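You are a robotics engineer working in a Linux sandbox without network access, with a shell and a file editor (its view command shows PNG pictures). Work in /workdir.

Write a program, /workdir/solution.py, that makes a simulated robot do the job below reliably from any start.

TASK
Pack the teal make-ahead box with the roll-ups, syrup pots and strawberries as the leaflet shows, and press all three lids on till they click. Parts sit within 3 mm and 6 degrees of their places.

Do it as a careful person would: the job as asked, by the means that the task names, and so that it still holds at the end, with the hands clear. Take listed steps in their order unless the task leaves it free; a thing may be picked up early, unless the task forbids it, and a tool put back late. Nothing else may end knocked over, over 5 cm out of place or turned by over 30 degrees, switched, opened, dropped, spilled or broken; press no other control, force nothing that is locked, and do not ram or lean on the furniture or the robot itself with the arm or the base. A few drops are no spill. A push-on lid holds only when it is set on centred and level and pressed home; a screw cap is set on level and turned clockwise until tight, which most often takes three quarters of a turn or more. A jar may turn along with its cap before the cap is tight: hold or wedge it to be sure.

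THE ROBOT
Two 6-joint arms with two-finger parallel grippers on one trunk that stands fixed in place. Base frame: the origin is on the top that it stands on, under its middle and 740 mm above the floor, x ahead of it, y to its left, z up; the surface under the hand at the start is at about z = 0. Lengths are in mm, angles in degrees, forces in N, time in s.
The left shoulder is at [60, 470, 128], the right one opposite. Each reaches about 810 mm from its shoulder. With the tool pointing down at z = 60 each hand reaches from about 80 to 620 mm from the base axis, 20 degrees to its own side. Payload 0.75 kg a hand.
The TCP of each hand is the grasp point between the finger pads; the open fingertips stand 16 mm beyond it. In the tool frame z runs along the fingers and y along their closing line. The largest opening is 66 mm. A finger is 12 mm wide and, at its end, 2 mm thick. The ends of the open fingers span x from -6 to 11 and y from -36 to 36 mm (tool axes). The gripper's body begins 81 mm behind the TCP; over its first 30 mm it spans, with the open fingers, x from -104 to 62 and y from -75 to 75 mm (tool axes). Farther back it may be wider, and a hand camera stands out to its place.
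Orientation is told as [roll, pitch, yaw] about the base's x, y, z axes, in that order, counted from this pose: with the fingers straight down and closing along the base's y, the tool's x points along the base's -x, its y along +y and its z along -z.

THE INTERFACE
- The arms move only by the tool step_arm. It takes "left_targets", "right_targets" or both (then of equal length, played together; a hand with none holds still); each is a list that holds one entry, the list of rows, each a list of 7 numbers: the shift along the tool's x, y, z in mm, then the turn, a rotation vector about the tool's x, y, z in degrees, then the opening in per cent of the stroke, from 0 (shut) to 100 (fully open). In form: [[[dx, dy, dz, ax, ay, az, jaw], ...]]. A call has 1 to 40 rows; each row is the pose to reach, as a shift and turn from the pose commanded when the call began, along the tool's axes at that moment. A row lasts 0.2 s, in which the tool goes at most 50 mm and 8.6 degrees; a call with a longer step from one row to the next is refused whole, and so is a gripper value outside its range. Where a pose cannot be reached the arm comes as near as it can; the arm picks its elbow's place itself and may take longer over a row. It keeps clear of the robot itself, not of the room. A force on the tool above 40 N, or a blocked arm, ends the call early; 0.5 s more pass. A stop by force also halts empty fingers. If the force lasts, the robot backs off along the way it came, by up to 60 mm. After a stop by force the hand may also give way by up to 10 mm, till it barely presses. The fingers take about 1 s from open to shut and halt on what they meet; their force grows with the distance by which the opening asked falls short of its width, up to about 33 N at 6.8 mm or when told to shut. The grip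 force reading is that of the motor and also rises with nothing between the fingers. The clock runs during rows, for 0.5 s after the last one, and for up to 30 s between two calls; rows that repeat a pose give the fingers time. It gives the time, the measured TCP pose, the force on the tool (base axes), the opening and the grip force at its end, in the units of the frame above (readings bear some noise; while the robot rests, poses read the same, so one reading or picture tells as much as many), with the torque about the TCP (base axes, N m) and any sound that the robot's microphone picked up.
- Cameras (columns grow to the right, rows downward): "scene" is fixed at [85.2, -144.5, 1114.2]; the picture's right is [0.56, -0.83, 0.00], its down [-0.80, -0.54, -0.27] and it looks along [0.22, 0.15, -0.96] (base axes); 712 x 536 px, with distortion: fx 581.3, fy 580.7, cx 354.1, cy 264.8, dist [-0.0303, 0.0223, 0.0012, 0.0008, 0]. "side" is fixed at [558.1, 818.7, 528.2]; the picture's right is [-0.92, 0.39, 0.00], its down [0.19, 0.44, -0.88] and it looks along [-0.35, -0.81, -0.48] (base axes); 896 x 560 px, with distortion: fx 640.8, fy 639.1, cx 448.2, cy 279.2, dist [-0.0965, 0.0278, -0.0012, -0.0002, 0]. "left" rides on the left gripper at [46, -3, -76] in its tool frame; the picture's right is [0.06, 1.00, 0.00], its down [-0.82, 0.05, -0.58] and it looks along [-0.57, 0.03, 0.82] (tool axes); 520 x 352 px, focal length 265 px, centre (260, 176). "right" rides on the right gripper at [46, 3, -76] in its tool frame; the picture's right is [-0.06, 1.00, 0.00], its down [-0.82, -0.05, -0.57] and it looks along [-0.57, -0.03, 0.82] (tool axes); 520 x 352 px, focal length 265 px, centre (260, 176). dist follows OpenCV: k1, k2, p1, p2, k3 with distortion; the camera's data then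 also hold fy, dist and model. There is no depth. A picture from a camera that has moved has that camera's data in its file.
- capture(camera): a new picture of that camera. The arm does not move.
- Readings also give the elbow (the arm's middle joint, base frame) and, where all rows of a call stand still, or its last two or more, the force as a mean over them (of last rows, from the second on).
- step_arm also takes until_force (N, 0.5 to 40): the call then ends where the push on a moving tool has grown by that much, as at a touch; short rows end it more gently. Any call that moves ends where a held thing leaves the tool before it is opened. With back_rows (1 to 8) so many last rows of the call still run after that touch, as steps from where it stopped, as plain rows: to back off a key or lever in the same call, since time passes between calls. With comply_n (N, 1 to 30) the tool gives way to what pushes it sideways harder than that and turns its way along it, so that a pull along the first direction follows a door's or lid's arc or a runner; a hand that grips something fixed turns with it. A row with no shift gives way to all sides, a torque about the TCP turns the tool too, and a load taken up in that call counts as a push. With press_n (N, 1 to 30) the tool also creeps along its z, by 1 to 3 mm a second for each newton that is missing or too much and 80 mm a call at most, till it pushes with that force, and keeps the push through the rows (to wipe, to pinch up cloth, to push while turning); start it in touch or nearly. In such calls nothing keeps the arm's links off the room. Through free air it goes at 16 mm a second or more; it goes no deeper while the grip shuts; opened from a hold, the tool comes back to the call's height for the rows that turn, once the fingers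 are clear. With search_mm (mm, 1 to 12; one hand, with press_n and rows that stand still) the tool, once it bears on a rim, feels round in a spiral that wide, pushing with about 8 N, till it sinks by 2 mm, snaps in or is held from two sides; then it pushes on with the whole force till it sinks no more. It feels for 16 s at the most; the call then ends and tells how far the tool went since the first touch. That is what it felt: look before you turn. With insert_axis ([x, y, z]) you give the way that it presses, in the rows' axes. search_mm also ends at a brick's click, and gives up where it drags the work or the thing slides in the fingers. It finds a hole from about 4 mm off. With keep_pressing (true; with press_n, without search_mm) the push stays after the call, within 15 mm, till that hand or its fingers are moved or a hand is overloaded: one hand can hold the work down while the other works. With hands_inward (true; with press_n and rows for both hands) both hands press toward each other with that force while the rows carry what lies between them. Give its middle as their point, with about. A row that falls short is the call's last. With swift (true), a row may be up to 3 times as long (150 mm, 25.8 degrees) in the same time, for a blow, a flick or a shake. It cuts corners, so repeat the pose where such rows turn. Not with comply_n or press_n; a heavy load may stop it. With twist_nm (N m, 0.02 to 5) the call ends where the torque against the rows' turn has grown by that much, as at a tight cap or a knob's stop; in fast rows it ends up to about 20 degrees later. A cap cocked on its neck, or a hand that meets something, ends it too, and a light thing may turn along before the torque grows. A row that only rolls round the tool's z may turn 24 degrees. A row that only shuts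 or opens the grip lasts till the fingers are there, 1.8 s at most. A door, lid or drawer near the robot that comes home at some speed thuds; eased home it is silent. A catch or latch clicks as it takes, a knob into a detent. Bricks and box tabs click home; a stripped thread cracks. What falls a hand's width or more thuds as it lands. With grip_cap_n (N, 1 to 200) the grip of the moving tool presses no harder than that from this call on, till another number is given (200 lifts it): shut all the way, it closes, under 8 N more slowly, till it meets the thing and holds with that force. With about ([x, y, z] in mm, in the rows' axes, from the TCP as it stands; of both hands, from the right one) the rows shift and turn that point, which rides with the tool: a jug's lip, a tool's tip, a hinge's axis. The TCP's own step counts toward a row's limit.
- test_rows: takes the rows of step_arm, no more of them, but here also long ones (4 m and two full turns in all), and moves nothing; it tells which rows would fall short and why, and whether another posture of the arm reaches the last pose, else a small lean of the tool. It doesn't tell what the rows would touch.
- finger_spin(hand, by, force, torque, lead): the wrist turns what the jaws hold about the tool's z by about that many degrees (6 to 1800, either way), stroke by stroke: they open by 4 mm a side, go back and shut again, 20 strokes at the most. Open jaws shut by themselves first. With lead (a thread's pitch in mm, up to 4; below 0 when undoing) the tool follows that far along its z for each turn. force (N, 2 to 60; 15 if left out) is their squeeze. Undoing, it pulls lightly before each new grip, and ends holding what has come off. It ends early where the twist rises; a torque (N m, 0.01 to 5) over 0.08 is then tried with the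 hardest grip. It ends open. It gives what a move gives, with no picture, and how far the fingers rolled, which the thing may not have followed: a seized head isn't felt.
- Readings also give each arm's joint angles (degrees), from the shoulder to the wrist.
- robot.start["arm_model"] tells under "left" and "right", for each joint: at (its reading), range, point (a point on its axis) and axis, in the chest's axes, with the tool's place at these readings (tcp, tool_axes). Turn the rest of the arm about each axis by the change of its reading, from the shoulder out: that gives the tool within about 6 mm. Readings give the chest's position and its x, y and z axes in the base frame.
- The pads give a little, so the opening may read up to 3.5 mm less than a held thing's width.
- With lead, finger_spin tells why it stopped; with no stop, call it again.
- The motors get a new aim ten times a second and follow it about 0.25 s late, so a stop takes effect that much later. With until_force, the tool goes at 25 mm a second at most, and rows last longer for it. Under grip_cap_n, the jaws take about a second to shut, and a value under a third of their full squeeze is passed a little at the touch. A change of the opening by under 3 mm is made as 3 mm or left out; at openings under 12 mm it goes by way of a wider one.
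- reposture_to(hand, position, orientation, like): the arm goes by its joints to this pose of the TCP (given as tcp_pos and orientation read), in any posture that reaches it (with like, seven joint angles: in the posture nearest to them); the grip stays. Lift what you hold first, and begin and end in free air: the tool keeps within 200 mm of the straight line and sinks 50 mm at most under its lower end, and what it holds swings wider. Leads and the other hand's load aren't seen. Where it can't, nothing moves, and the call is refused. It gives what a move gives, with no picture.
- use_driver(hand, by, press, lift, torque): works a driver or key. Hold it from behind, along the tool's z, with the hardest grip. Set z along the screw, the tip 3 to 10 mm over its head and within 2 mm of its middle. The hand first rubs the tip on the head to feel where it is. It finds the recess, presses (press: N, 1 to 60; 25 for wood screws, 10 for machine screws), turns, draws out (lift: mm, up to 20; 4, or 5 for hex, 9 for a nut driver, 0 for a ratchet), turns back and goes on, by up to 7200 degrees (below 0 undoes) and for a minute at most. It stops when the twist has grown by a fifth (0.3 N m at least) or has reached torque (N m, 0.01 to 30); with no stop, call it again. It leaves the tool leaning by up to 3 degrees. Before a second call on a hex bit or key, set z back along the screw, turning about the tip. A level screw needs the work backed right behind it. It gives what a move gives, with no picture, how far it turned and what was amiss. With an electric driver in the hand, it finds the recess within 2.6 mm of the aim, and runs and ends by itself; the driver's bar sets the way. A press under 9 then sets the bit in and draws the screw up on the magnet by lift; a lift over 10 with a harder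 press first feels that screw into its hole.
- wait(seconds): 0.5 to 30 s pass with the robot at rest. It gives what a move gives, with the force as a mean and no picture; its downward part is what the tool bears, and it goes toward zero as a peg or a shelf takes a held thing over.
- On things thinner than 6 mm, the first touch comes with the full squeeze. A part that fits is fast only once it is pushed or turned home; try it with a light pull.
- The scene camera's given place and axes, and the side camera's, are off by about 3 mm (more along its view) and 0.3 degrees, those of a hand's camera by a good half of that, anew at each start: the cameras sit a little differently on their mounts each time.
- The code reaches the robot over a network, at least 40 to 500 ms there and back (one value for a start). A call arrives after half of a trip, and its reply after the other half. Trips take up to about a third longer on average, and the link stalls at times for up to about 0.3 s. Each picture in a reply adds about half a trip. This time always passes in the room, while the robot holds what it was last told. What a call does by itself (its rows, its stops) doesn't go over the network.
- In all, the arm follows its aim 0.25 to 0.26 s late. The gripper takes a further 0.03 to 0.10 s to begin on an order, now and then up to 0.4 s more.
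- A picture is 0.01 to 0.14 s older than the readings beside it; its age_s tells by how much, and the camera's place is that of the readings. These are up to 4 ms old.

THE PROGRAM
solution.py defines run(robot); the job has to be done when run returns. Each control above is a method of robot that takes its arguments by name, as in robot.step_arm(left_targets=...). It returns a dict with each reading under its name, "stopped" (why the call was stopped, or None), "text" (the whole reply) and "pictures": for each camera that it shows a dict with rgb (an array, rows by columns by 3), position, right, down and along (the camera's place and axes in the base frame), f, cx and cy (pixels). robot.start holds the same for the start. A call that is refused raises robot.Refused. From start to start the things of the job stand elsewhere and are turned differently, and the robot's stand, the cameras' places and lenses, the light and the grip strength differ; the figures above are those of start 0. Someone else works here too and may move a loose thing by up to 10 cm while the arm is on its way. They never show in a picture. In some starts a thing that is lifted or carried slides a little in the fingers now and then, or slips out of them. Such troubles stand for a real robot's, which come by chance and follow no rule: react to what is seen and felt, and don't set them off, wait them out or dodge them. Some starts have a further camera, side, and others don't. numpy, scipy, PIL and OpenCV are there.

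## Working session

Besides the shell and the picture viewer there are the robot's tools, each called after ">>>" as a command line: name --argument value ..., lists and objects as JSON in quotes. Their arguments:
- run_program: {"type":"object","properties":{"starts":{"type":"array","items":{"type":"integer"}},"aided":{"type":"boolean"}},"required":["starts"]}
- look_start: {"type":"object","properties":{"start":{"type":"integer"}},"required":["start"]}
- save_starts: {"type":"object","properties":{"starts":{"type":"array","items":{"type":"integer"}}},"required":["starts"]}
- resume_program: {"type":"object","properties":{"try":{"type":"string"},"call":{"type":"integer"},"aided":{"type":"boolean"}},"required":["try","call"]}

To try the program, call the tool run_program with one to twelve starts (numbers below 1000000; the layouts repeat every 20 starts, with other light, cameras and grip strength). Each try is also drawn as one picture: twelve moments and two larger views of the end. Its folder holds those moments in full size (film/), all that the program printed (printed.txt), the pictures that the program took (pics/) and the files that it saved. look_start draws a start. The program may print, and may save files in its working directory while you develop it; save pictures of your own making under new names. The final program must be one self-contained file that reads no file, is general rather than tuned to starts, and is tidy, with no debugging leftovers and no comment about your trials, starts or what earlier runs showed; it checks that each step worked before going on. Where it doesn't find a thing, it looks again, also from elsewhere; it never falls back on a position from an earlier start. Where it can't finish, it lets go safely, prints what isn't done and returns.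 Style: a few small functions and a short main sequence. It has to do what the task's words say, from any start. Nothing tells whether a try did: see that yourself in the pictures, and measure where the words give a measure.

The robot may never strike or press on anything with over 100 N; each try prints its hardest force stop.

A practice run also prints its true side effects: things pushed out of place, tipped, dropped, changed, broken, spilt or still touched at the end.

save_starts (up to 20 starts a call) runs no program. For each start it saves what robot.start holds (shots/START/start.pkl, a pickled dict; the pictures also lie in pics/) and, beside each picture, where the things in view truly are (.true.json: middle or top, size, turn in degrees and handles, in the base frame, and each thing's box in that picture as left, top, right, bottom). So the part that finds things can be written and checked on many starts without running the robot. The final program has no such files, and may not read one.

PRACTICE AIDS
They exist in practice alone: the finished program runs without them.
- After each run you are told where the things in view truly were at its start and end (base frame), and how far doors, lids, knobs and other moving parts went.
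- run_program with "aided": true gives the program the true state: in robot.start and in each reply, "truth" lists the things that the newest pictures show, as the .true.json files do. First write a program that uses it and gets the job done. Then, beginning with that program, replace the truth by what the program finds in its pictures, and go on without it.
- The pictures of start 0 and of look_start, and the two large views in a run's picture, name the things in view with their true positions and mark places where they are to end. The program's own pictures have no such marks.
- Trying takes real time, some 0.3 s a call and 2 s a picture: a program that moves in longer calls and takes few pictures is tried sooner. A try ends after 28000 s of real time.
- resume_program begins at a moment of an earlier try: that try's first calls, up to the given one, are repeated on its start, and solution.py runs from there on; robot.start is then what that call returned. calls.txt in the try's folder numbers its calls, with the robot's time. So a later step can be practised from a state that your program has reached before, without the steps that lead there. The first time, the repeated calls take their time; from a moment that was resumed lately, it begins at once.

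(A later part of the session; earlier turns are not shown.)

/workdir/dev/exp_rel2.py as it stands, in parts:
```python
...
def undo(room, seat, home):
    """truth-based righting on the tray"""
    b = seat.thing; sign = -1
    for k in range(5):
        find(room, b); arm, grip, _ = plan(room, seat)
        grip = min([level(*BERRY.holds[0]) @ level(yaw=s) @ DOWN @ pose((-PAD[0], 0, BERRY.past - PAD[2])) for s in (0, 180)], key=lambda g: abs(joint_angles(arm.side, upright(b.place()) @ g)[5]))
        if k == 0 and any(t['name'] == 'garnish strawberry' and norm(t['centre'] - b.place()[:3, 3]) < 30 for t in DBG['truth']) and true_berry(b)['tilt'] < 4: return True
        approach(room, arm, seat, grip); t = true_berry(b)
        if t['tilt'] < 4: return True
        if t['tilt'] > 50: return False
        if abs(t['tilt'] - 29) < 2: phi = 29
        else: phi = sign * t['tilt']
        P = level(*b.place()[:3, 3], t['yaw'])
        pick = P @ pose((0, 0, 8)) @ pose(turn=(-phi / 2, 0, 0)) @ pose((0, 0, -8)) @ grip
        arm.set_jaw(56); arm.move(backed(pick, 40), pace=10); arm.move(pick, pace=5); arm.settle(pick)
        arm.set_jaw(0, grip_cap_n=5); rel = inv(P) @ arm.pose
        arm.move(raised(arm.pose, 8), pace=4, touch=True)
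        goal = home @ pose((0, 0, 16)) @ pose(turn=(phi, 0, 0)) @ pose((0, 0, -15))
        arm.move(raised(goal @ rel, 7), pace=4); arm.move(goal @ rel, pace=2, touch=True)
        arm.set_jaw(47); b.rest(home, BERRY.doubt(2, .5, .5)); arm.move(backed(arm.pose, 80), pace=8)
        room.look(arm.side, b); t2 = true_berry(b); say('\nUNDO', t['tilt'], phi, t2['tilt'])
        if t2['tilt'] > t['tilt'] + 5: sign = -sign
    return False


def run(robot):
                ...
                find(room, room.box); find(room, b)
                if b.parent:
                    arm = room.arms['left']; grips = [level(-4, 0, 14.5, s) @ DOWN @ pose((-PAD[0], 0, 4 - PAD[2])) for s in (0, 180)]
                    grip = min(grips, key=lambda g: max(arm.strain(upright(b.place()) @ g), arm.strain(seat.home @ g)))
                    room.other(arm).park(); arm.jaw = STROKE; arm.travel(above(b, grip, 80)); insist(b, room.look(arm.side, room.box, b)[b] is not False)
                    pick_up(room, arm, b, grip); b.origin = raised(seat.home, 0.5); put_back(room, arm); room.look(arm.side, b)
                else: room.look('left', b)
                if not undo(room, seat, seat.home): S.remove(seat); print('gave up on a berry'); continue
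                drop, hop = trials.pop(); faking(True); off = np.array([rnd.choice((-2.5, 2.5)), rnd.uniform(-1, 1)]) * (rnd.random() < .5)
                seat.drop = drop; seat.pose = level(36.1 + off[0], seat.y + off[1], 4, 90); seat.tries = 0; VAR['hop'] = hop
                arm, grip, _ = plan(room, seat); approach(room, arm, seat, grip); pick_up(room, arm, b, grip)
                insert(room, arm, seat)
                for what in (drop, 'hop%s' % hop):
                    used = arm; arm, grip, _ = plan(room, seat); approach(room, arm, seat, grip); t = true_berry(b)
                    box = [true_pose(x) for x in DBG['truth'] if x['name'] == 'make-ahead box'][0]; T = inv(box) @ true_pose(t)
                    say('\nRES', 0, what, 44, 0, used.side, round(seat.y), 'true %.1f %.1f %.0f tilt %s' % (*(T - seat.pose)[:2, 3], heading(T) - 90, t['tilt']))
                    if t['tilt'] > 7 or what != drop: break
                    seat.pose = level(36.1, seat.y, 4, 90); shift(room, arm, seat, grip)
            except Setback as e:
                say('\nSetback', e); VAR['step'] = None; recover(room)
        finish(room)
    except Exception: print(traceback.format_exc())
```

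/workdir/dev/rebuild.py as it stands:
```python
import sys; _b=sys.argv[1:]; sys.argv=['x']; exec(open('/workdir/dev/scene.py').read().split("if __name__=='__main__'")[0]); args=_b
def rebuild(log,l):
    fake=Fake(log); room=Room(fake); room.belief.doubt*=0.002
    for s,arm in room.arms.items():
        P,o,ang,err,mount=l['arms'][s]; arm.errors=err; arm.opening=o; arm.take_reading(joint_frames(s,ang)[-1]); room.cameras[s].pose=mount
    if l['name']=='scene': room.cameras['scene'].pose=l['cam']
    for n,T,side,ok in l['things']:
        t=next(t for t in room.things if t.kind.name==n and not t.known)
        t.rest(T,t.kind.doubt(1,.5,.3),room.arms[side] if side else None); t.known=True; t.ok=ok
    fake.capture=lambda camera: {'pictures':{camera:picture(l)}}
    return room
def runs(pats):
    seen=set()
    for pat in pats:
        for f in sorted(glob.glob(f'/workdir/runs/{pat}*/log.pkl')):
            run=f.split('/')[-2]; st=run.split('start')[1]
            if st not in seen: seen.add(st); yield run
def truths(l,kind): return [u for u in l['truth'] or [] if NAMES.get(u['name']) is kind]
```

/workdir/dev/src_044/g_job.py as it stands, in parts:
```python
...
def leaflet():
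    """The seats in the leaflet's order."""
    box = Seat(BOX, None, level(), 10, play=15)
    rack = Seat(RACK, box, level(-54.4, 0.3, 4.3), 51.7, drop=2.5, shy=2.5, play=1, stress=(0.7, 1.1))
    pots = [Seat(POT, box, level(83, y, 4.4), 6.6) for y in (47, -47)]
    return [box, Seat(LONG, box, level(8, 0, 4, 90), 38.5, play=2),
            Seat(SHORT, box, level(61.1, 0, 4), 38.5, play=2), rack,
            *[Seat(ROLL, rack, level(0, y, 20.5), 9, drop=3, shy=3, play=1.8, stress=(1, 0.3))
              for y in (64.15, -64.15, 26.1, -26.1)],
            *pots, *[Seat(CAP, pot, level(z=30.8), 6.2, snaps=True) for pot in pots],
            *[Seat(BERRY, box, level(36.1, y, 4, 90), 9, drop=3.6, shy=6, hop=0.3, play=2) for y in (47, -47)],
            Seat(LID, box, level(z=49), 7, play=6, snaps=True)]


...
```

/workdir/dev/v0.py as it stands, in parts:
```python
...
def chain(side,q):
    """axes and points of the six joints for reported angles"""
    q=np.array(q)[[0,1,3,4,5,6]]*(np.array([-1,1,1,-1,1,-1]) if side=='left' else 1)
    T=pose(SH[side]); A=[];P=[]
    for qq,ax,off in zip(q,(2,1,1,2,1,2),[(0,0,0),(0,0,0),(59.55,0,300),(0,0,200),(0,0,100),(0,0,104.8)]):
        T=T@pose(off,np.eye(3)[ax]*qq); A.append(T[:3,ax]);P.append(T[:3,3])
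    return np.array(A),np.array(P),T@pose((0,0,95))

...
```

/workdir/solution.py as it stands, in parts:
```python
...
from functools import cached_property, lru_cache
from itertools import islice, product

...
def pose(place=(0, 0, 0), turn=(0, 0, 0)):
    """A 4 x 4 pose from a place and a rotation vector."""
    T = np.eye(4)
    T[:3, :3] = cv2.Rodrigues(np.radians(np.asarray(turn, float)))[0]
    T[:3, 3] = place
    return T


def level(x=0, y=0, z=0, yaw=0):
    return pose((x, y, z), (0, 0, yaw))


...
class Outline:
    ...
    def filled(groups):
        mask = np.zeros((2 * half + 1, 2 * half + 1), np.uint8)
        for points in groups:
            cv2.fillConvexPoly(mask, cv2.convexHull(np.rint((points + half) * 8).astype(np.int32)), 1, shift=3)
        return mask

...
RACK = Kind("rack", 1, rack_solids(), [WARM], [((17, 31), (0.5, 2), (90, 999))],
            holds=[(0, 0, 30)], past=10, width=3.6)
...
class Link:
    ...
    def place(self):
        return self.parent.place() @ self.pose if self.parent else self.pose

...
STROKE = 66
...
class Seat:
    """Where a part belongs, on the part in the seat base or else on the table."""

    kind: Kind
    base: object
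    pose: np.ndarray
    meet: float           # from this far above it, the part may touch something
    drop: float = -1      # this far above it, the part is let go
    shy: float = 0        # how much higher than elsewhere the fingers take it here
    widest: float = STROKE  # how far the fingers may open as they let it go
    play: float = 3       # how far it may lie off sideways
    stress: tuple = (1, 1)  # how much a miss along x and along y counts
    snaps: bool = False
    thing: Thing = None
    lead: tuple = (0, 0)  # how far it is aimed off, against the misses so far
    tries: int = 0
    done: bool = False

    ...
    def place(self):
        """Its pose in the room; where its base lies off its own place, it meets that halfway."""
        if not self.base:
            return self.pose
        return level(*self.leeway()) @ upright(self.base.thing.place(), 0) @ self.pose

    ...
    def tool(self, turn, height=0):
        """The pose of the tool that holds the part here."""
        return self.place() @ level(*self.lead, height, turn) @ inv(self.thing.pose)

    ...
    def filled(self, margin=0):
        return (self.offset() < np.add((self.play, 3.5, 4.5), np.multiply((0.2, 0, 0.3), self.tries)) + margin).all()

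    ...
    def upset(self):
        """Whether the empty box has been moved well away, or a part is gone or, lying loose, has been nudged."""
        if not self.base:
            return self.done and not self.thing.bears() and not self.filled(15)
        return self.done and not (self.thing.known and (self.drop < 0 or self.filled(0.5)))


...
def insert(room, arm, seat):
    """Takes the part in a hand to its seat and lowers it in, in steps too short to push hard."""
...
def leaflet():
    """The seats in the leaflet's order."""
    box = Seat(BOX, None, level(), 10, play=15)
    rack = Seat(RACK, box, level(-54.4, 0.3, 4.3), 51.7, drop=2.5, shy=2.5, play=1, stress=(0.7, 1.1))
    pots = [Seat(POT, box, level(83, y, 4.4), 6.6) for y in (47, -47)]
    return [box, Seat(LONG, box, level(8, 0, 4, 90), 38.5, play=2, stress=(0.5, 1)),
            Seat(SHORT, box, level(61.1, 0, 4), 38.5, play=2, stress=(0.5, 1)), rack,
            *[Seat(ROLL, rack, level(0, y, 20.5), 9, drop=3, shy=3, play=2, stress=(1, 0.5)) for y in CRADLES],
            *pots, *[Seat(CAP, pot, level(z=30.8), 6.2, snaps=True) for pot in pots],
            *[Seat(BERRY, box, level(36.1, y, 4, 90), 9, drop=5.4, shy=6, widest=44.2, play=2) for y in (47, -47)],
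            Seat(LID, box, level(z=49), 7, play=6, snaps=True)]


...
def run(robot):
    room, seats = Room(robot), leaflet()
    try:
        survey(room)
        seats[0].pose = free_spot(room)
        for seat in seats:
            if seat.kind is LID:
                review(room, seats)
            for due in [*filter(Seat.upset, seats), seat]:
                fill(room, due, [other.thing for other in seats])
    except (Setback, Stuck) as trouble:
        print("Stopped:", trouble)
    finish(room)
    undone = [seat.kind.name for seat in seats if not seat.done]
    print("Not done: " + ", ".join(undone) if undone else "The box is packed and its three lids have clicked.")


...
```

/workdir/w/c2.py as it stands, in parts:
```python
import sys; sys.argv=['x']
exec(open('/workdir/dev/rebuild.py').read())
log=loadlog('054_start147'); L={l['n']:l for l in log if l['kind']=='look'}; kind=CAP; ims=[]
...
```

```bash
cd /workdir; python3 - <<'E'
import sys; sys.path.insert(0,'/workdir/dev'); from ed import *
sub('a_','from itertools import islice, product','from itertools import chain, islice, product')
sub('g_','for due in [*filter(Seat.upset, seats), seat]:','for due in chain(filter(Seat.upset, seats), [seat]):')
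sub('g_',"""    widest: float = STROKE  # how far""","""    cant: float = 0       # how far it is let go tilted about x, against the side to which it is apt to roll
    widest: float = STROKE  # how far""")
sub('g_',"return self.place() @ level(*self.lead, height, turn) @ inv(self.thing.pose)","return self.place() @ level(*self.lead, height, turn) @ pose(turn=(self.cant, 0, 0)) @ inv(self.thing.pose)")
sub('g_',"np.multiply((0.2, 0, 0.3), self.tries)","np.multiply((0.15, 0, 0.3), self.tries)")
sub('g_',"self.filled(0.5)","self.filled(0.35)")
sub('g_',"rack = Seat(RACK, box, level(-54.4, 0.3, 4.3), 51.7, drop=2.5, shy=2.5, play=1, stress=(0.7, 1.1))","rack = Seat(RACK, box, level(-54.5, 0.3, 4.3), 51.7, drop=2.5, shy=2.5, play=0.85, stress=(0.65, 1.1), lead=(0.6, 0))")
sub('g_',"drop=3, shy=3, play=2, stress","drop=3, shy=3, play=1.8, stress")
E
sed -e 's/sign = -1/sign = 1/' -e "s/drop, hop = trials.pop()/cant, hop = trials.pop(); drop = 5.4; seat.cant = cant/" -e "s/for what in (drop, 'hop%s' % hop):/for what in ('ins%s' % cant, 'hop%s' % hop):/" -e "s/or what != drop: break/or what.startswith('hop'): break/" -e "s/seat.pose = level(36.1, seat.y, 4, 90); shift/seat.cant = hop; seat.pose = level(36.1, seat.y, 4, 90); shift/" dev/exp_rel2.py > dev/exp_rel3.py
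cat > dev/exp_t.py <<'E'
LIMIT = 800
def TRIALS(): return [(cant, hop) for cant in (3.5, 7, 10.5) for hop in (4, 8, 12)] * 4
E
diff dev/exp_rel2.py dev/exp_rel3.py; cat dev/mk.sh; tail -5 runs/053_start0/solution.py; grep -n "hop\|VAR" runs/053_start0/solution.py | head -20
```

```text
15c15
<     b = seat.thing; sign = -1
---
>     b = seat.thing; sign = 1
66c66
<                 drop, hop = trials.pop(); faking(True); off = np.array([rnd.choice((-2.5, 2.5)), rnd.uniform(-1, 1)]) * (rnd.random() < .5)
---
>                 cant, hop = trials.pop(); drop = 5.4; seat.cant = cant; faking(True); off = np.array([rnd.choice((-2.5, 2.5)), rnd.uniform(-1, 1)]) * (rnd.random() < .5)
70c70
<                 for what in (drop, 'hop%s' % hop):
---
>                 for what in ('ins%s' % cant, 'hop%s' % hop):
74,75c74,75
<                     if t['tilt'] > 7 or what != drop: break
<                     seat.pose = level(36.1, seat.y, 4, 90); shift(room, arm, seat, grip)
---
>                     if t['tilt'] > 7 or what.startswith('hop'): break
>                     seat.cant = hop; seat.pose = level(36.1, seat.y, 4, 90); shift(room, arm, seat, grip)
#!/bin/bash
cd /workdir; cat dev/src/*.py dev/dbg.py > solution.py && cd w && python3 -c "import sys; sys.path.insert(0,'..'); import solution" && awk 'length>120{print FILENAME": "FNR}' ../dev/src/*.py
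                say('\nSetback', e); VAR['step'] = None; recover(room)
        finish(room)
    except Exception: print(traceback.format_exc())
LIMIT = 900
def TRIALS(): return [(drop, hop) for drop in (4.6, 5.8) for hop in (2.5, 3.5, 4.8)] * 5
1628:    arm.move(raised(arm.pose, max(3.5, VAR['hop'])), seat.tool(turn, max(3.5, VAR['hop'])), pace=2, touch=True)
1631:    arm.settle(seat.tool(turn, VAR['hop']))
1893:VAR = dict(step=None)
1946:                VAR['step'] = None; faking(False); BERRY.holds = [(0, 0, 11.2, 90)]
1956:                drop, hop = trials.pop(); faking(True); off = np.array([rnd.choice((-2.5, 2.5)), rnd.uniform(-1, 1)]) * (rnd.random() < .5)
1957:                seat.drop = drop; seat.pose = level(36.1 + off[0], seat.y + off[1], 4, 90); seat.tries = 0; VAR['hop'] = hop
1960:                for what in (drop, 'hop%s' % hop):
1967:                say('\nSetback', e); VAR['step'] = None; recover(room)
1971:def TRIALS(): return [(drop, hop) for drop in (4.6, 5.8) for hop in (2.5, 3.5, 4.8)] * 5
```

```bash
cd /workdir; dev/mk.sh; cat dev/src/*.py dev/dbg.py dev/exp_rel3.py dev/exp_t.py > solution.py; python3 -m py_compile solution.py
```

```text
../dev/src/g_job.py: 540
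```

>>> run_program --starts '[0,1,3,4,5,6,13,16]' --aided true

```text
start 0: the program ran to its end; ended at 1723 s after 878 calls; force stops 0; side effects: none; picture: runs/056_start0/film.png
truly, at the start (base frame, mm): make-ahead box middle [344.0, -11.0, 28.0], turned -83.0 degrees; long divider middle [283.0, -260.0, 27.0], turned -90.0 degrees; short divider middle [243.0, -225.0, 27.0], turned -90.0 degrees; roll-up rack middle [395.0, 359.0, 24.0], turned 87.0 degrees; french toast roll-up middle [484.0, 225.0, 22.0], turned -90.0 degrees; french toast roll-up middle [428.0, 225.0, 22.0], turned -90.0 degrees; french toast roll-up middle [372.0, 225.0, 22.0], turned -90.0 degrees; french toast roll-up middle [316.0, 225.0, 22.0], turned -90.0 degrees; syrup pot middle [260.0, 410.0, 21.0], turned -90.0 degrees; garnish strawberry middle [253.0, 260.0, 21.0], turned -90.0 degrees; syrup pot middle [260.0, 335.0, 21.0], turned -90.0 degrees; garnish strawberry middle [253.0, 185.0, 21.0], turned -90.0 degrees; syrup pot lid middle [132.0, -285.0, 5.0], turned 85.0 degrees; syrup pot lid middle [264.0, -447.0, 9.0], turned -79.0 degrees; make-ahead box lid middle [415.0, -315.0, 18.0], turned -90.0 degrees; make-ahead box leaflet middle [630.0, -10.0, 133.0], turned -90.0 degrees
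truly, at the end (base frame, mm): make-ahead box middle [186.0, 3.0, 28.0], turned -90.0 degrees; long divider middle [283.0, -260.0, 27.0], turned -90.0 degrees; short divider middle [243.0, -225.0, 27.0], turned -90.0 degrees; roll-up rack middle [395.0, 359.0, 24.0], turned 87.0 degrees; french toast roll-up middle [484.0, 225.0, 22.0], turned -90.0 degrees; french toast roll-up middle [428.0, 225.0, 22.0], turned -90.0 degrees; french toast roll-up middle [372.0, 225.0, 22.0], turned -90.0 degrees; french toast roll-up middle [316.0, 225.0, 22.0], turned -90.0 degrees; syrup pot middle [260.0, 410.0, 21.0], turned -90.0 degrees; garnish strawberry middle [255.0, 263.0, 19.0], turned -67.0 degrees; syrup pot middle [260.0, 335.0, 21.0], turned -90.0 degrees; garnish strawberry middle [228.0, -30.0, 20.0], turned 2.0 degrees; syrup pot lid middle [132.0, -285.0, 5.0], turned 85.0 degrees; syrup pot lid middle [264.0, -447.0, 9.0], turned -79.0 degrees; make-ahead box lid middle [415.0, -315.0, 18.0], turned -90.0 degrees; box lid tray middle [365.0, -315.0, 8.0], turned -90.0 degrees

start 1: the program ran to its end; ended at 571 s after 269 calls; force stops 1, the hardest at 51 N; side effects: none; picture: runs/056_start1/film.png
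truly, at the start (base frame, mm): make-ahead box middle [362.0, -19.0, 28.0], turned -93.0 degrees; long divider middle [130.0, -268.0, 23.0], turned -130.0 degrees; short divider middle [243.0, -225.0, 27.0], turned -90.0 degrees; roll-up rack middle [410.0, 380.0, 24.0], turned -90.0 degrees; french toast roll-up middle [484.0, 225.0, 22.0], turned -90.0 degrees; french toast roll-up middle [428.0, 225.0, 22.0], turned -90.0 degrees; french toast roll-up middle [372.0, 225.0, 22.0], turned -90.0 degrees; french toast roll-up middle [316.0, 225.0, 22.0], turned -90.0 degrees; syrup pot middle [240.0, 425.0, 21.0], turned 82.0 degrees; garnish strawberry middle [253.0, 260.0, 21.0], turned -90.0 degrees; syrup pot middle [260.0, 335.0, 21.0], turned -90.0 degrees; garnish strawberry middle [253.0, 185.0, 21.0], turned -90.0 degrees; syrup pot lid middle [245.0, -345.0, 9.0], turned -90.0 degrees; syrup pot lid middle [261.0, -447.0, 9.0], turned 12.0 degrees; make-ahead box lid middle [415.0, -315.0, 18.0], turned -90.0 degrees; roll-up tray middle [365.0, 295.0, 9.0], turned -90.0 degrees
truly, at the end (base frame, mm): make-ahead box middle [218.0, 2.0, 28.0], turned -89.0 degrees; long divider middle [130.0, -268.0, 23.0], turned -130.0 degrees; short divider middle [243.0, -225.0, 27.0], turned -90.0 degrees; roll-up rack middle [410.0, 380.0, 24.0], turned -90.0 degrees; french toast roll-up middle [484.0, 225.0, 22.0], turned -90.0 degrees; french toast roll-up middle [428.0, 225.0, 22.0], turned -90.0 degrees; french toast roll-up middle [372.0, 225.0, 22.0], turned -90.0 degrees; french toast roll-up middle [316.0, 225.0, 22.0], turned -90.0 degrees; syrup pot middle [240.0, 425.0, 21.0], turned 82.0 degrees; garnish strawberry middle [229.0, 209.0, 17.0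], turned 74.0 degrees; syrup pot middle [260.0, 335.0, 21.0], turned -90.0 degrees; garnish strawberry middle [249.0, 248.0, 16.0], turned 146.0 degrees; syrup pot lid middle [245.0, -345.0, 9.0], turned -90.0 degrees; syrup pot lid middle [261.0, -447.0, 9.0], turned 12.0 degrees; make-ahead box lid middle [415.0, -315.0, 18.0], turned -90.0 degrees; box lid tray middle [365.0, -315.0, 8.0], turned -90.0 degrees
gave up on a berry
gave up on a berry

start 3: the program ran to its end; ended at 1788 s after 898 calls; force stops 0; side effects: none; picture: runs/056_start3/film.png
truly, at the start (base frame, mm): make-ahead box middle [363.0, -5.0, 28.0], turned -92.0 degrees; long divider middle [283.0, -260.0, 27.0], turned -90.0 degrees; short divider middle [243.0, -225.0, 27.0], turned -90.0 degrees; roll-up rack middle [410.0, 380.0, 24.0], turned -90.0 degrees; french toast roll-up middle [484.0, 225.0, 22.0], turned -90.0 degrees; french toast roll-up middle [428.0, 225.0, 22.0], turned -90.0 degrees; french toast roll-up middle [372.0, 225.0, 22.0], turned -90.0 degrees; french toast roll-up middle [316.0, 225.0, 22.0], turned -90.0 degrees; syrup pot middle [239.0, 432.0, 21.0], turned -100.0 degrees; garnish strawberry middle [253.0, 260.0, 21.0], turned -90.0 degrees; syrup pot middle [260.0, 335.0, 21.0], turned -90.0 degrees; garnish strawberry middle [253.0, 185.0, 21.0], turned -90.0 degrees; syrup pot lid middle [139.0, -303.0, 5.0], turned 36.0 degrees; syrup pot lid middle [255.0, -425.0, 9.0], turned -90.0 degrees; make-ahead box lid middle [415.0, -315.0, 18.0], turned -90.0 degrees; roll-up tray middle [365.0, 295.0, 9.0], turned -90.0 degrees
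truly, at the end (base frame, mm): make-ahead box middle [197.0, 12.0, 28.0], turned -89.0 degrees; long divider middle [283.0, -260.0, 27.0], turned -90.0 degrees; short divider middle [243.0, -225.0, 27.0], turned -90.0 degrees; roll-up rack middle [410.0, 380.0, 24.0], turned -90.0 degrees; french toast roll-up middle [484.0, 225.0, 22.0], turned -90.0 degrees; french toast roll-up middle [428.0, 225.0, 22.0], turned -90.0 degrees; french toast roll-up middle [372.0, 225.0, 22.0], turned -90.0 degrees; french toast roll-up middle [316.0, 225.0, 22.0], turned -90.0 degrees; syrup pot middle [239.0, 432.0, 21.0], turned -100.0 degrees; garnish strawberry middle [245.0, -23.0, 20.0], turned 1.0 degrees; syrup pot middle [260.0, 335.0, 21.0], turned -90.0 degrees; garnish strawberry middle [149.0, -24.0, 20.0], turned 4.0 degrees; syrup pot lid middle [139.0, -303.0, 5.0], turned 36.0 degrees; syrup pot lid middle [255.0, -425.0, 9.0], turned -90.0 degrees; make-ahead box lid middle [415.0, -315.0, 18.0], turned -90.0 degrees; box lid tray middle [365.0, -315.0, 8.0], turned -90.0 degrees

start 4: the program ran to its end; ended at 1630 s after 928 calls; force stops 0; side effects: none; picture: runs/056_start4/film.png
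truly, at the start (base frame, mm): make-ahead box middle [337.0, -18.0, 28.0], turned -92.0 degrees; long divider middle [283.0, -260.0, 27.0], turned -90.0 degrees; short divider middle [243.0, -225.0, 27.0], turned -90.0 degrees; roll-up rack middle [399.0, 349.0, 25.0], turned -87.0 degrees; french toast roll-up middle [484.0, 225.0, 22.0], turned -90.0 degrees; french toast roll-up middle [428.0, 225.0, 22.0], turned -90.0 degrees; french toast roll-up middle [372.0, 225.0, 22.0], turned -90.0 degrees; french toast roll-up middle [316.0, 225.0, 22.0], turned -90.0 degrees; syrup pot middle [269.0, 432.0, 21.0], turned 171.0 degrees; garnish strawberry middle [253.0, 260.0, 21.0], turned -90.0 degrees; syrup pot middle [260.0, 335.0, 21.0], turned -90.0 degrees; garnish strawberry middle [253.0, 185.0, 21.0], turned -90.0 degrees; syrup pot lid middle [109.0, -269.0, 5.0], turned -92.0 degrees; syrup pot lid middle [255.0, -425.0, 9.0], turned -90.0 degrees; make-ahead box lid middle [415.0, -315.0, 18.0], turned -90.0 degrees; roll-up tray middle [365.0, 295.0, 9.0], turned -90.0 degrees
truly, at the end (base frame, mm): make-ahead box middle [190.0, 1.0, 28.0], turned -91.0 degrees; long divider middle [283.0, -260.0, 27.0], turned -90.0 degrees; short divider middle [243.0, -225.0, 27.0], turned -90.0 degrees; roll-up rack middle [399.0, 349.0, 25.0], turned -87.0 degrees; french toast roll-up middle [484.0, 225.0, 22.0], turned -90.0 degrees; french toast roll-up middle [428.0, 225.0, 22.0], turned -90.0 degrees; french toast roll-up middle [372.0, 225.0, 22.0], turned -90.0 degrees; french toast roll-up middle [316.0, 225.0, 22.0], turned -90.0 degrees; syrup pot middle [269.0, 432.0, 21.0], turned 171.0 degrees; garnish strawberry middle [144.0, -33.0, 20.0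], turned -1.0 degrees; syrup pot middle [260.0, 335.0, 21.0], turned -90.0 degrees; garnish strawberry middle [235.0, -33.0, 20.0], turned 1.0 degrees; syrup pot lid middle [109.0, -269.0, 5.0], turned -92.0 degrees; syrup pot lid middle [255.0, -425.0, 9.0], turned -90.0 degrees; make-ahead box lid middle [415.0, -315.0, 18.0], turned -90.0 degrees; box lid tray middle [365.0, -315.0, 8.0], turned -90.0 degrees

start 5: the program ran to its end; ended at 1571 s after 926 calls; force stops 0; side effects: none; picture: runs/056_start5/film.png
truly, at the start (base frame, mm): make-ahead box middle [294.0, -12.0, 28.0], turned -5.0 degrees; long divider middle [283.0, -260.0, 27.0], turned -90.0 degrees; short divider middle [243.0, -225.0, 27.0], turned -90.0 degrees; roll-up rack middle [410.0, 380.0, 24.0], turned -90.0 degrees; french toast roll-up middle [485.0, 254.0, 22.0], turned 108.0 degrees; french toast roll-up middle [430.0, 225.0, 22.0], turned -90.0 degrees; french toast roll-up middle [374.0, 225.0, 22.0], turned -90.0 degrees; french toast roll-up middle [318.0, 225.0, 22.0], turned -90.0 degrees; syrup pot middle [260.0, 410.0, 21.0], turned -90.0 degrees; garnish strawberry middle [253.0, 260.0, 21.0], turned -90.0 degrees; syrup pot middle [260.0, 335.0, 21.0], turned -90.0 degrees; garnish strawberry middle [253.0, 185.0, 21.0], turned -90.0 degrees; syrup pot lid middle [112.0, -308.0, 5.0], turned -100.0 degrees; syrup pot lid middle [255.0, -425.0, 9.0], turned -90.0 degrees; make-ahead box lid middle [415.0, -315.0, 18.0], turned -90.0 degrees; roll-up tray middle [365.0, 295.0, 9.0], turned -90.0 degrees
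truly, at the end (base frame, mm): make-ahead box middle [199.0, 5.0, 28.0], turned -91.0 degrees; long divider middle [283.0, -260.0, 27.0], turned -90.0 degrees; short divider middle [243.0, -225.0, 27.0], turned -90.0 degrees; roll-up rack middle [410.0, 380.0, 24.0], turned -90.0 degrees; french toast roll-up middle [485.0, 254.0, 22.0], turned 107.0 degrees; french toast roll-up middle [430.0, 225.0, 22.0], turned -90.0 degrees; french toast roll-up middle [374.0, 225.0, 22.0], turned -90.0 degrees; french toast roll-up middle [318.0, 225.0, 22.0], turned -90.0 degrees; syrup pot middle [260.0, 410.0, 21.0], turned -90.0 degrees; garnish strawberry middle [148.0, -29.0, 20.0], turned 2.0 degrees; syrup pot middle [260.0, 335.0, 21.0], turned -90.0 degrees; garnish strawberry middle [247.0, -33.0, 20.0], turned 1.0 degrees; syrup pot lid middle [112.0, -308.0, 5.0], turned -100.0 degrees; syrup pot lid middle [255.0, -425.0, 9.0], turned -90.0 degrees; make-ahead box lid middle [415.0, -315.0, 18.0], turned -90.0 degrees; box lid tray middle [365.0, -315.0, 8.0], turned -90.0 degrees

start 6: the program ran to its end; ended at 1968 s after 902 calls; force stops 0; side effects: none; picture: runs/056_start6/film.png
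truly, at the start (base frame, mm): make-ahead box middle [367.0, -14.0, 28.0], turned -90.0 degrees; long divider middle [112.0, -264.0, 23.0], turned -69.0 degrees; short divider middle [243.0, -225.0, 27.0], turned -90.0 degrees; roll-up rack middle [392.0, 386.0, 24.0], turned -86.0 degrees; french toast roll-up middle [475.0, 236.0, 22.0], turned -86.0 degrees; french toast roll-up middle [419.0, 232.0, 22.0], turned -87.0 degrees; french toast roll-up middle [363.0, 229.0, 22.0], turned -86.0 degrees; french toast roll-up middle [307.0, 225.0, 22.0], turned -87.0 degrees; syrup pot middle [240.0, 406.0, 21.0], turned -86.0 degrees; garnish strawberry middle [242.0, 256.0, 21.0], turned -86.0 degrees; syrup pot middle [264.0, 330.0, 21.0], turned -148.0 degrees; garnish strawberry middle [247.0, 181.0, 21.0], turned -86.0 degrees; syrup pot lid middle [245.0, -345.0, 9.0], turned -90.0 degrees; syrup pot lid middle [272.0, -441.0, 9.0], turned -143.0 degrees; make-ahead box lid middle [415.0, -315.0, 18.0], turned -90.0 degrees; roll-up tray middle [352.0, 298.0, 9.0], turned -86.0 degrees
truly, at the end (base frame, mm): make-ahead box middle [196.0, -2.0, 28.0], turned -91.0 degrees; long divider middle [112.0, -264.0, 23.0], turned -69.0 degrees; short divider middle [243.0, -225.0, 27.0], turned -90.0 degrees; roll-up rack middle [391.0, 386.0, 24.0], turned -86.0 degrees; french toast roll-up middle [475.0, 236.0, 22.0], turned -86.0 degrees; french toast roll-up middle [419.0, 232.0, 22.0], turned -86.0 degrees; french toast roll-up middle [363.0, 229.0, 22.0], turned -86.0 degrees; french toast roll-up middle [307.0, 225.0, 22.0], turned -86.0 degrees; syrup pot middle [240.0, 406.0, 21.0], turned -86.0 degrees; garnish strawberry middle [243.0, -38.0, 20.0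], turned 1.0 degrees; syrup pot middle [264.0, 330.0, 21.0], turned -148.0 degrees; garnish strawberry middle [148.0, -36.0, 20.0], turned -1.0 degrees; syrup pot lid middle [245.0, -345.0, 9.0], turned -90.0 degrees; syrup pot lid middle [272.0, -441.0, 9.0], turned -143.0 degrees; make-ahead box lid middle [415.0, -315.0, 18.0], turned -90.0 degrees; box lid tray middle [365.0, -315.0, 8.0], turned -90.0 degrees

start 13: the program ran to its end; ended at 1672 s after 954 calls; force stops 0; side effects: none; picture: runs/056_start13/film.png
truly, at the start (base frame, mm): make-ahead box middle [271.0, -3.0, 28.0], turned 164.0 degrees; long divider middle [283.0, -260.0, 27.0], turned -90.0 degrees; short divider middle [243.0, -225.0, 27.0], turned -90.0 degrees; roll-up rack middle [410.0, 380.0, 24.0], turned -90.0 degrees; french toast roll-up middle [484.0, 225.0, 22.0], turned -90.0 degrees; french toast roll-up middle [428.0, 225.0, 22.0], turned -90.0 degrees; french toast roll-up middle [372.0, 225.0, 22.0], turned -90.0 degrees; french toast roll-up middle [316.0, 225.0, 22.0], turned -90.0 degrees; syrup pot middle [260.0, 410.0, 21.0], turned -90.0 degrees; garnish strawberry middle [253.0, 260.0, 21.0], turned -90.0 degrees; syrup pot middle [260.0, 335.0, 21.0], turned -90.0 degrees; garnish strawberry middle [253.0, 185.0, 21.0], turned -90.0 degrees; syrup pot lid middle [99.0, -278.0, 5.0], turned -92.0 degrees; syrup pot lid middle [267.0, -443.0, 9.0], turned -103.0 degrees; make-ahead box lid middle [415.0, -315.0, 18.0], turned -90.0 degrees; roll-up tray middle [365.0, 295.0, 9.0], turned -90.0 degrees
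truly, at the end (base frame, mm): make-ahead box middle [195.0, 7.0, 28.0], turned -90.0 degrees; long divider middle [283.0, -260.0, 27.0], turned -90.0 degrees; short divider middle [243.0, -225.0, 27.0], turned -90.0 degrees; roll-up rack middle [410.0, 380.0, 24.0], turned -90.0 degrees; french toast roll-up middle [484.0, 225.0, 22.0], turned -90.0 degrees; french toast roll-up middle [428.0, 225.0, 22.0], turned -90.0 degrees; french toast roll-up middle [372.0, 225.0, 22.0], turned -90.0 degrees; french toast roll-up middle [316.0, 225.0, 22.0], turned -90.0 degrees; syrup pot middle [260.0, 410.0, 21.0], turned -90.0 degrees; garnish strawberry middle [237.0, -31.0, 20.0], turned -7.0 degrees; syrup pot middle [260.0, 335.0, 21.0], turned -90.0 degrees; garnish strawberry middle [145.0, -26.0, 20.0], turned 4.0 degrees; syrup pot lid middle [99.0, -278.0, 5.0], turned -92.0 degrees; syrup pot lid middle [267.0, -443.0, 9.0], turned -103.0 degrees; make-ahead box lid middle [415.0, -315.0, 18.0], turned -90.0 degrees; box lid tray middle [365.0, -315.0, 8.0], turned -90.0 degrees
Setback: stopped in row 10 (right hand): the held thing left the tool; the commanded pose is now the measured one
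Setback: the box is not where it was

start 16: the program ran to its end; ended at 1705 s after 927 calls; force stops 0; side effects: none; picture: runs/056_start16/film.png
truly, at the start (base frame, mm): make-ahead box middle [338.0, 88.0, 28.0], turned -96.0 degrees; long divider middle [283.0, -160.0, 27.0], turned -90.0 degrees; short divider middle [243.0, -125.0, 27.0], turned -90.0 degrees; roll-up rack middle [410.0, 480.0, 24.0], turned -90.0 degrees; french toast roll-up middle [484.0, 325.0, 22.0], turned -90.0 degrees; french toast roll-up middle [428.0, 325.0, 22.0], turned -90.0 degrees; french toast roll-up middle [372.0, 325.0, 22.0], turned -90.0 degrees; french toast roll-up middle [316.0, 325.0, 22.0], turned -90.0 degrees; syrup pot middle [281.0, 517.0, 21.0], turned -117.0 degrees; garnish strawberry middle [253.0, 360.0, 21.0], turned -90.0 degrees; syrup pot middle [260.0, 435.0, 21.0], turned -90.0 degrees; garnish strawberry middle [253.0, 285.0, 21.0], turned -90.0 degrees; syrup pot lid middle [75.0, -299.0, 5.0], turned -66.0 degrees; syrup pot lid middle [247.0, -334.0, 9.0], turned -33.0 degrees; make-ahead box lid middle [415.0, -215.0, 18.0], turned -90.0 degrees; roll-up tray middle [365.0, 395.0, 9.0], turned -90.0 degrees
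truly, at the end (base frame, mm): make-ahead box middle [209.0, 68.0, 28.0], turned -91.0 degrees; long divider middle [283.0, -160.0, 27.0], turned -90.0 degrees; short divider middle [243.0, -125.0, 27.0], turned -90.0 degrees; roll-up rack middle [410.0, 480.0, 24.0], turned -90.0 degrees; french toast roll-up middle [484.0, 325.0, 22.0], turned -90.0 degrees; french toast roll-up middle [428.0, 325.0, 22.0], turned -90.0 degrees; french toast roll-up middle [372.0, 325.0, 22.0], turned -90.0 degrees; french toast roll-up middle [316.0, 325.0, 22.0], turned -90.0 degrees; syrup pot middle [281.0, 517.0, 21.0], turned -117.0 degrees; garnish strawberry middle [159.0, 37.0, 20.0], turned 2.0 degrees; syrup pot middle [260.0, 435.0, 21.0], turned -90.0 degrees; garnish strawberry middle [253.0, 288.0, 16.0], turned -109.0 degrees; syrup pot lid middle [75.0, -299.0, 5.0], turned -66.0 degrees; syrup pot lid middle [247.0, -334.0, 9.0], turned -33.0 degrees; make-ahead box lid middle [415.0, -215.0, 18.0], turned -90.0 degrees; roll-up tray middle [365.0, 395.0, 9.0], turned -90.0 degrees
gave up on a berry
```

```bash
cd /workdir; python3 dev/relsum.py 056 | cut -c1-150 | grep -v "step\|'lean'" | head -70; grep -h UNDO runs/056*/trace.txt | sort | uniq -c | sort -rn | head -30
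```

```text
all                        n=145 rolled 35  off 12  dx 0.4±1.2 dy 0.6±1.0 z 30.5
['drop']hop12              n= 23 rolled  2  off  6  dx -0.3±1.1 dy 1.4±1.0 z 33.0
['drop']hop4               n= 22 rolled 16  off  1  dx 0.1±1.3 dy 1.1±1.1 z 33.7
['drop']hop8               n= 20 rolled  6  off  1  dx -0.4±1.5 dy 0.7±0.8 z 32.9
['drop']ins10.5            n= 26 rolled  1  off  2  dx 0.6±1.1 dy 0.0±0.8 z 27.7
['drop']ins3.5             n= 28 rolled  6  off  1  dx 0.5±0.6 dy 0.2±0.9 z 28.9
['drop']ins7               n= 26 rolled  4  off  1  dx 1.1±0.9 dy 0.4±0.7 z 28.5
['y']-47                   n= 84 rolled 19  off  7  dx 0.0±1.1 dy 0.7±1.0 z 30.7
['y']47                    n= 61 rolled 16  off  5  dx 0.8±1.1 dy 0.3±0.8 z 30.3
['arm']left                n= 85 rolled 15  off  4  dx 0.7±0.9 dy 0.2±0.8 z 28.8
['arm']right               n= 60 rolled 20  off  8  dx -0.3±1.3 dy 1.1±1.0 z 33.0
056_start0 ins10.5 44 0 left 47 -4.1 -1.0 6.0 18.0 28.5 40.1 44.2 14.599999999999998 289
056_start0 hop4 44 0 right -47 -4.1 -2.0 4.0 18.0 34.3 39.1 43.9 12.800000000000004 358
056_start0 hop8 44 0 right 47 -4.1 -2.0 2.0 18.0 33.0 38.8 43.9 12.100000000000001 444
056_start0 hop8 44 0 right 47 -4.1 -2.0 1.0 18.0 33.3 39.1 43.9 12.200000000000003 749
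056_start0 hop8 44 0 right 47 -3.1 -5.0 2.0 18.0 31.2 39.8 44.5 12.700000000000003 845
056_start13 hop4 44 0 right 47 -7.1 -3.0 7.0 29.0 33.5 39.8 44.6 12.100000000000001 187
056_start13 hop4 44 0 right -47 -4.1 -2.0 5.0 18.0 34.7 38.9 43.9 14.0 408
056_start13 hop4 44 0 right -47 -3.1 -3.0 4.0 18.0 32.5 39.2 44.3 13.199999999999996 558
056_start13 ins3.5 44 0 left 47 -5.6 -2.1 8.0 29.0 31.1 40.0 43.9 12.899999999999999 608
056_start13 ins3.5 44 0 left -47 -3.1 -1.0 2.0 18.0 28.9 40.7 44.3 12.600000000000001 678
056_start13 hop4 44 0 right -47 -2.1 -3.0 2.0 18.0 32.7 40.3 44.3 12.100000000000001 848
056_start13 hop4 44 0 right -47 -3.1 -3.0 4.0 18.0 32.9 40.1 44.1 12.399999999999999 945
056_start16 ins7 44 0 left -47 -4.1 -2.0 5.0 18.0 28.9 41.2 44.2 13.099999999999998 102
056_start16 hop8 44 0 left -47 -5.1 -2.0 9.0 29.0 36.7 35.3 44.2 10.600000000000001 303
056_start16 hop4 44 0 left -47 -3.1 -3.0 2.0 18.0 33.9 39.5 44.5 12.399999999999999 528
056_start16 hop4 44 0 left -47 -2.2 -1.4 4.0 18.0 32.5 39.2 44.2 13.600000000000001 614
056_start16 hop12 44 0 left -47 -2.2 -1.4 8.0 29.0 35.5 36.4 44.2 8.399999999999999 701
056_start16 ins7 44 0 left -47 -1.7 -3.5 1.0 18.0 29.2 40.6 44.5 13.399999999999999 784
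056_start16 ins3.5 44 0 left -47 -4.2 -2.5 3.0 18.0 29.4 40.6 44.5 12.8 918
056_start3 ins7 44 0 left 47 -9.6 -2.6 11.0 39.0 31.0 40.7 44.6 10.0 149
056_start3 ins3.5 44 0 left 47 -0.1 -4.0 12.0 29.0 32.3 40.6 44.4 15.700000000000003 619
056_start3 hop4 44 0 right -47 -4.1 -3.0 1.0 18.0 33.3 40.4 44.4 12.699999999999996 686
056_start3 ins3.5 44 0 left 47 -4.3 -2.5 6.0 18.0 30.9 41.2 44.2 13.399999999999999 735
056_start3 ins7 44 0 left -47 -2.5 -3.0 3.0 18.0 28.8 40.4 43.0 13.600000000000001 804
056_start4 hop4 44 0 right -47 -4.2 -2.5 4.0 18.0 34.4 39.8 43.8 13.200000000000003 125
056_start4 hop12 44 0 right 47 -6.9 -1.5 7.0 29.0 34.2 40.7 43.8 10.700000000000003 465
056_start4 hop4 44 0 right -47 -2.2 -1.4 2.0 18.0 34.1 40.2 44.2 13.299999999999997 700
056_start4 hop4 44 0 right 47 -2.9 -1.4 2.0 18.0 33.5 39.5 44.5 13.5 919
056_start5 hop4 44 0 right 47 0.9 -4.0 7.0 18.0 35.8 39.2 44.0 13.100000000000001 122
056_start5 hop8 44 0 right 47 -1.1 -4.0 2.0 18.0 32.1 40.7 43.7 12.0 438
056_start5 hop4 44 0 right 47 -4.1 -4.0 6.0 29.0 34.2 38.5 44.8 12.799999999999997 606
056_start5 hop8 44 0 right -47 -2.1 -3.0 2.0 18.0 31.4 41.1 44.0 13.099999999999998 843
056_start6 ins3.5 44 0 left 47 -7.6 -1.6 6.0 29.0 29.9 40.5 44.4 14.899999999999999 155
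056_start6 hop4 44 0 right 47 -7.1 -3.0 9.0 29.0 34.7 38.7 44.7 12.799999999999997 333
056_start6 hop4 44 0 right -47 -4.4 0.1 6.0 18.0 33.8 39.0 44.1 12.800000000000004 736
     17 UNDO 29 29 0
     14 UNDO 18 18 0
      7 UNDO 29 29 29
      2 UNDO 29 29 18
      1 UNDO 39 39 0
      1 UNDO 19 19 0
```

```bash
cd /workdir; grep -h "^RES" runs/052*/trace.txt | awk '{print $2}' | sort | uniq -c; cat dev/btilt.py; tail -3 runs/051_start0/solution.py;  grep -h "^RES" runs/051*/trace.txt | head -40
```

```text
    159 0
exec(open('/workdir/dev/rebuild.py').read())
for pat in args:
  for f in sorted(glob.glob(f'/workdir/runs/{pat}*/log.pkl')):
    run=f.split('/')[-2]; last={}
    for l in looks(run).values():
        u=truths(l,BERRY)
        held=[t[2] for t in l['things'] if t[0]=='strawberry' and t[2]]
        for b in u:
            if b['tilt']>5:
                k=round(b['tilt']/6)
                if k not in last: print(run,l['n'],b['centre'],b['yaw'],b['tilt'],'held' if held else '')
                last[k]=1
    except Exception: print(traceback.format_exc())
LIMIT = 300
def TRIALS(): return [(up, drop, step, lean) for up, drop in ((0, 2), (0, 3.6), (3, 0.6), (3, 2)) for step in (3.2, None) for lean in (0, -4)] * 2
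```

```bash
cd /workdir; python3 dev/lv.py 055_start162 208,209,210,215,217,218 3 1.2 raw
```

```text
(no output)
```

View /workdir/w/s.png

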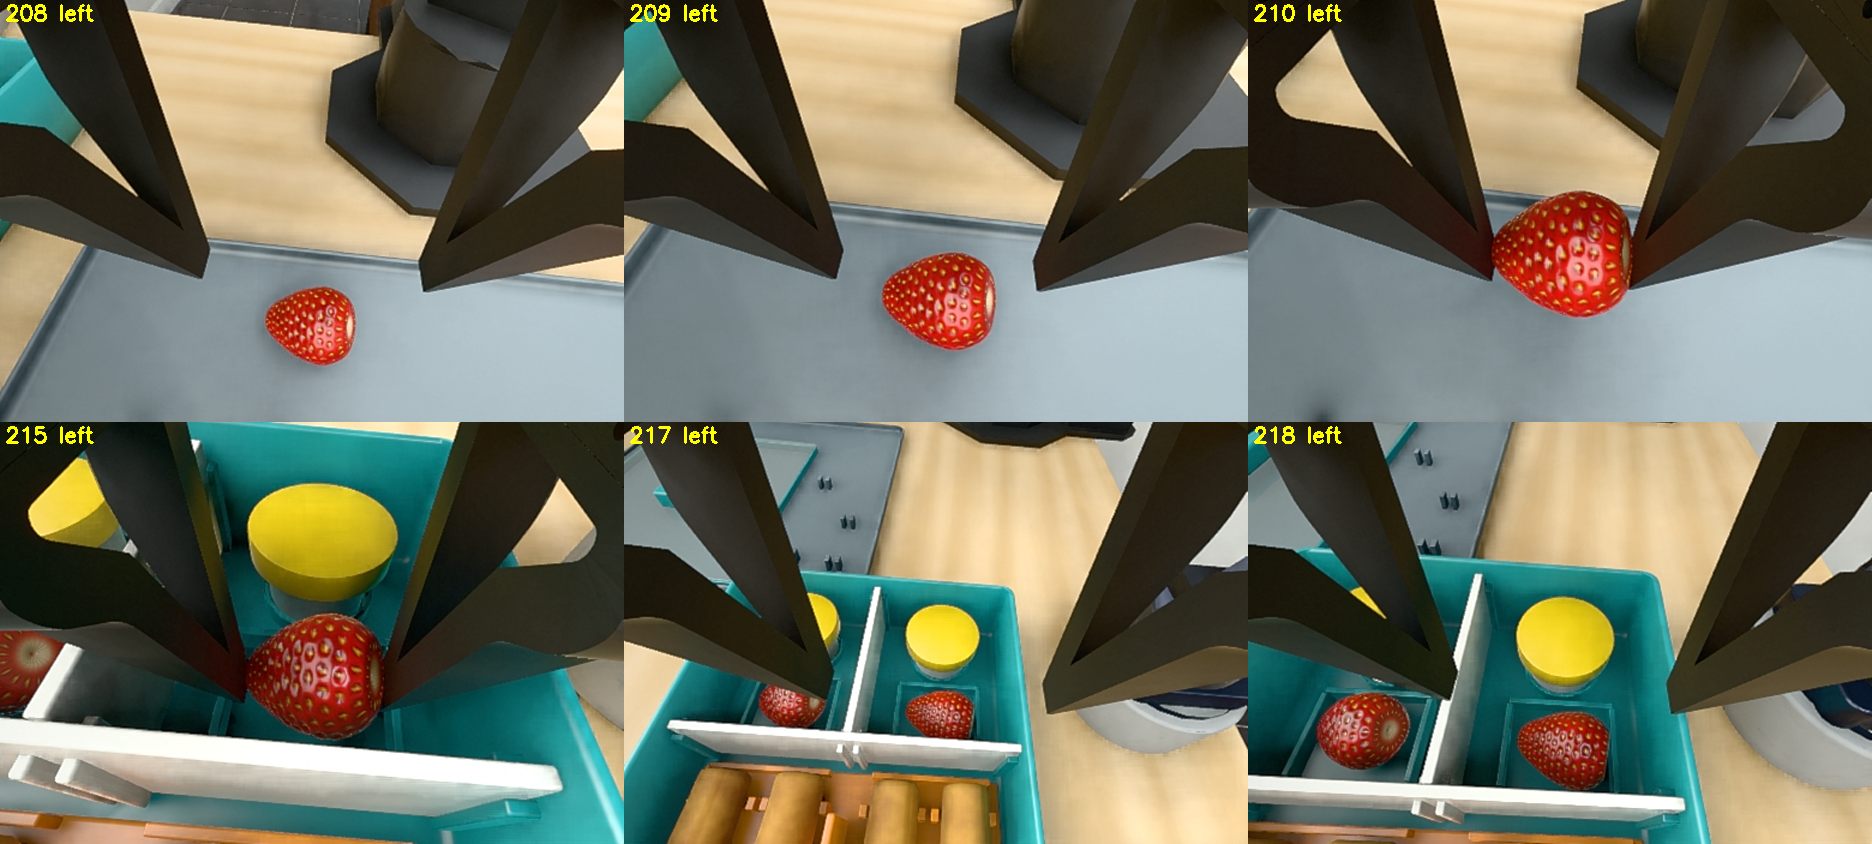

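```bash
cd /workdir; cat > dev/exp_t.py <<'E'
LIMIT = 1400
def TRIALS(): return [(cant, hop) for cant in (11, 14, 17) for hop in (12, 15, 18)] * 6
E
cat dev/src/*.py dev/dbg.py dev/exp_rel3.py dev/exp_t.py > solution.py; python3 -m py_compile solution.py
```

```text
(no output)
```

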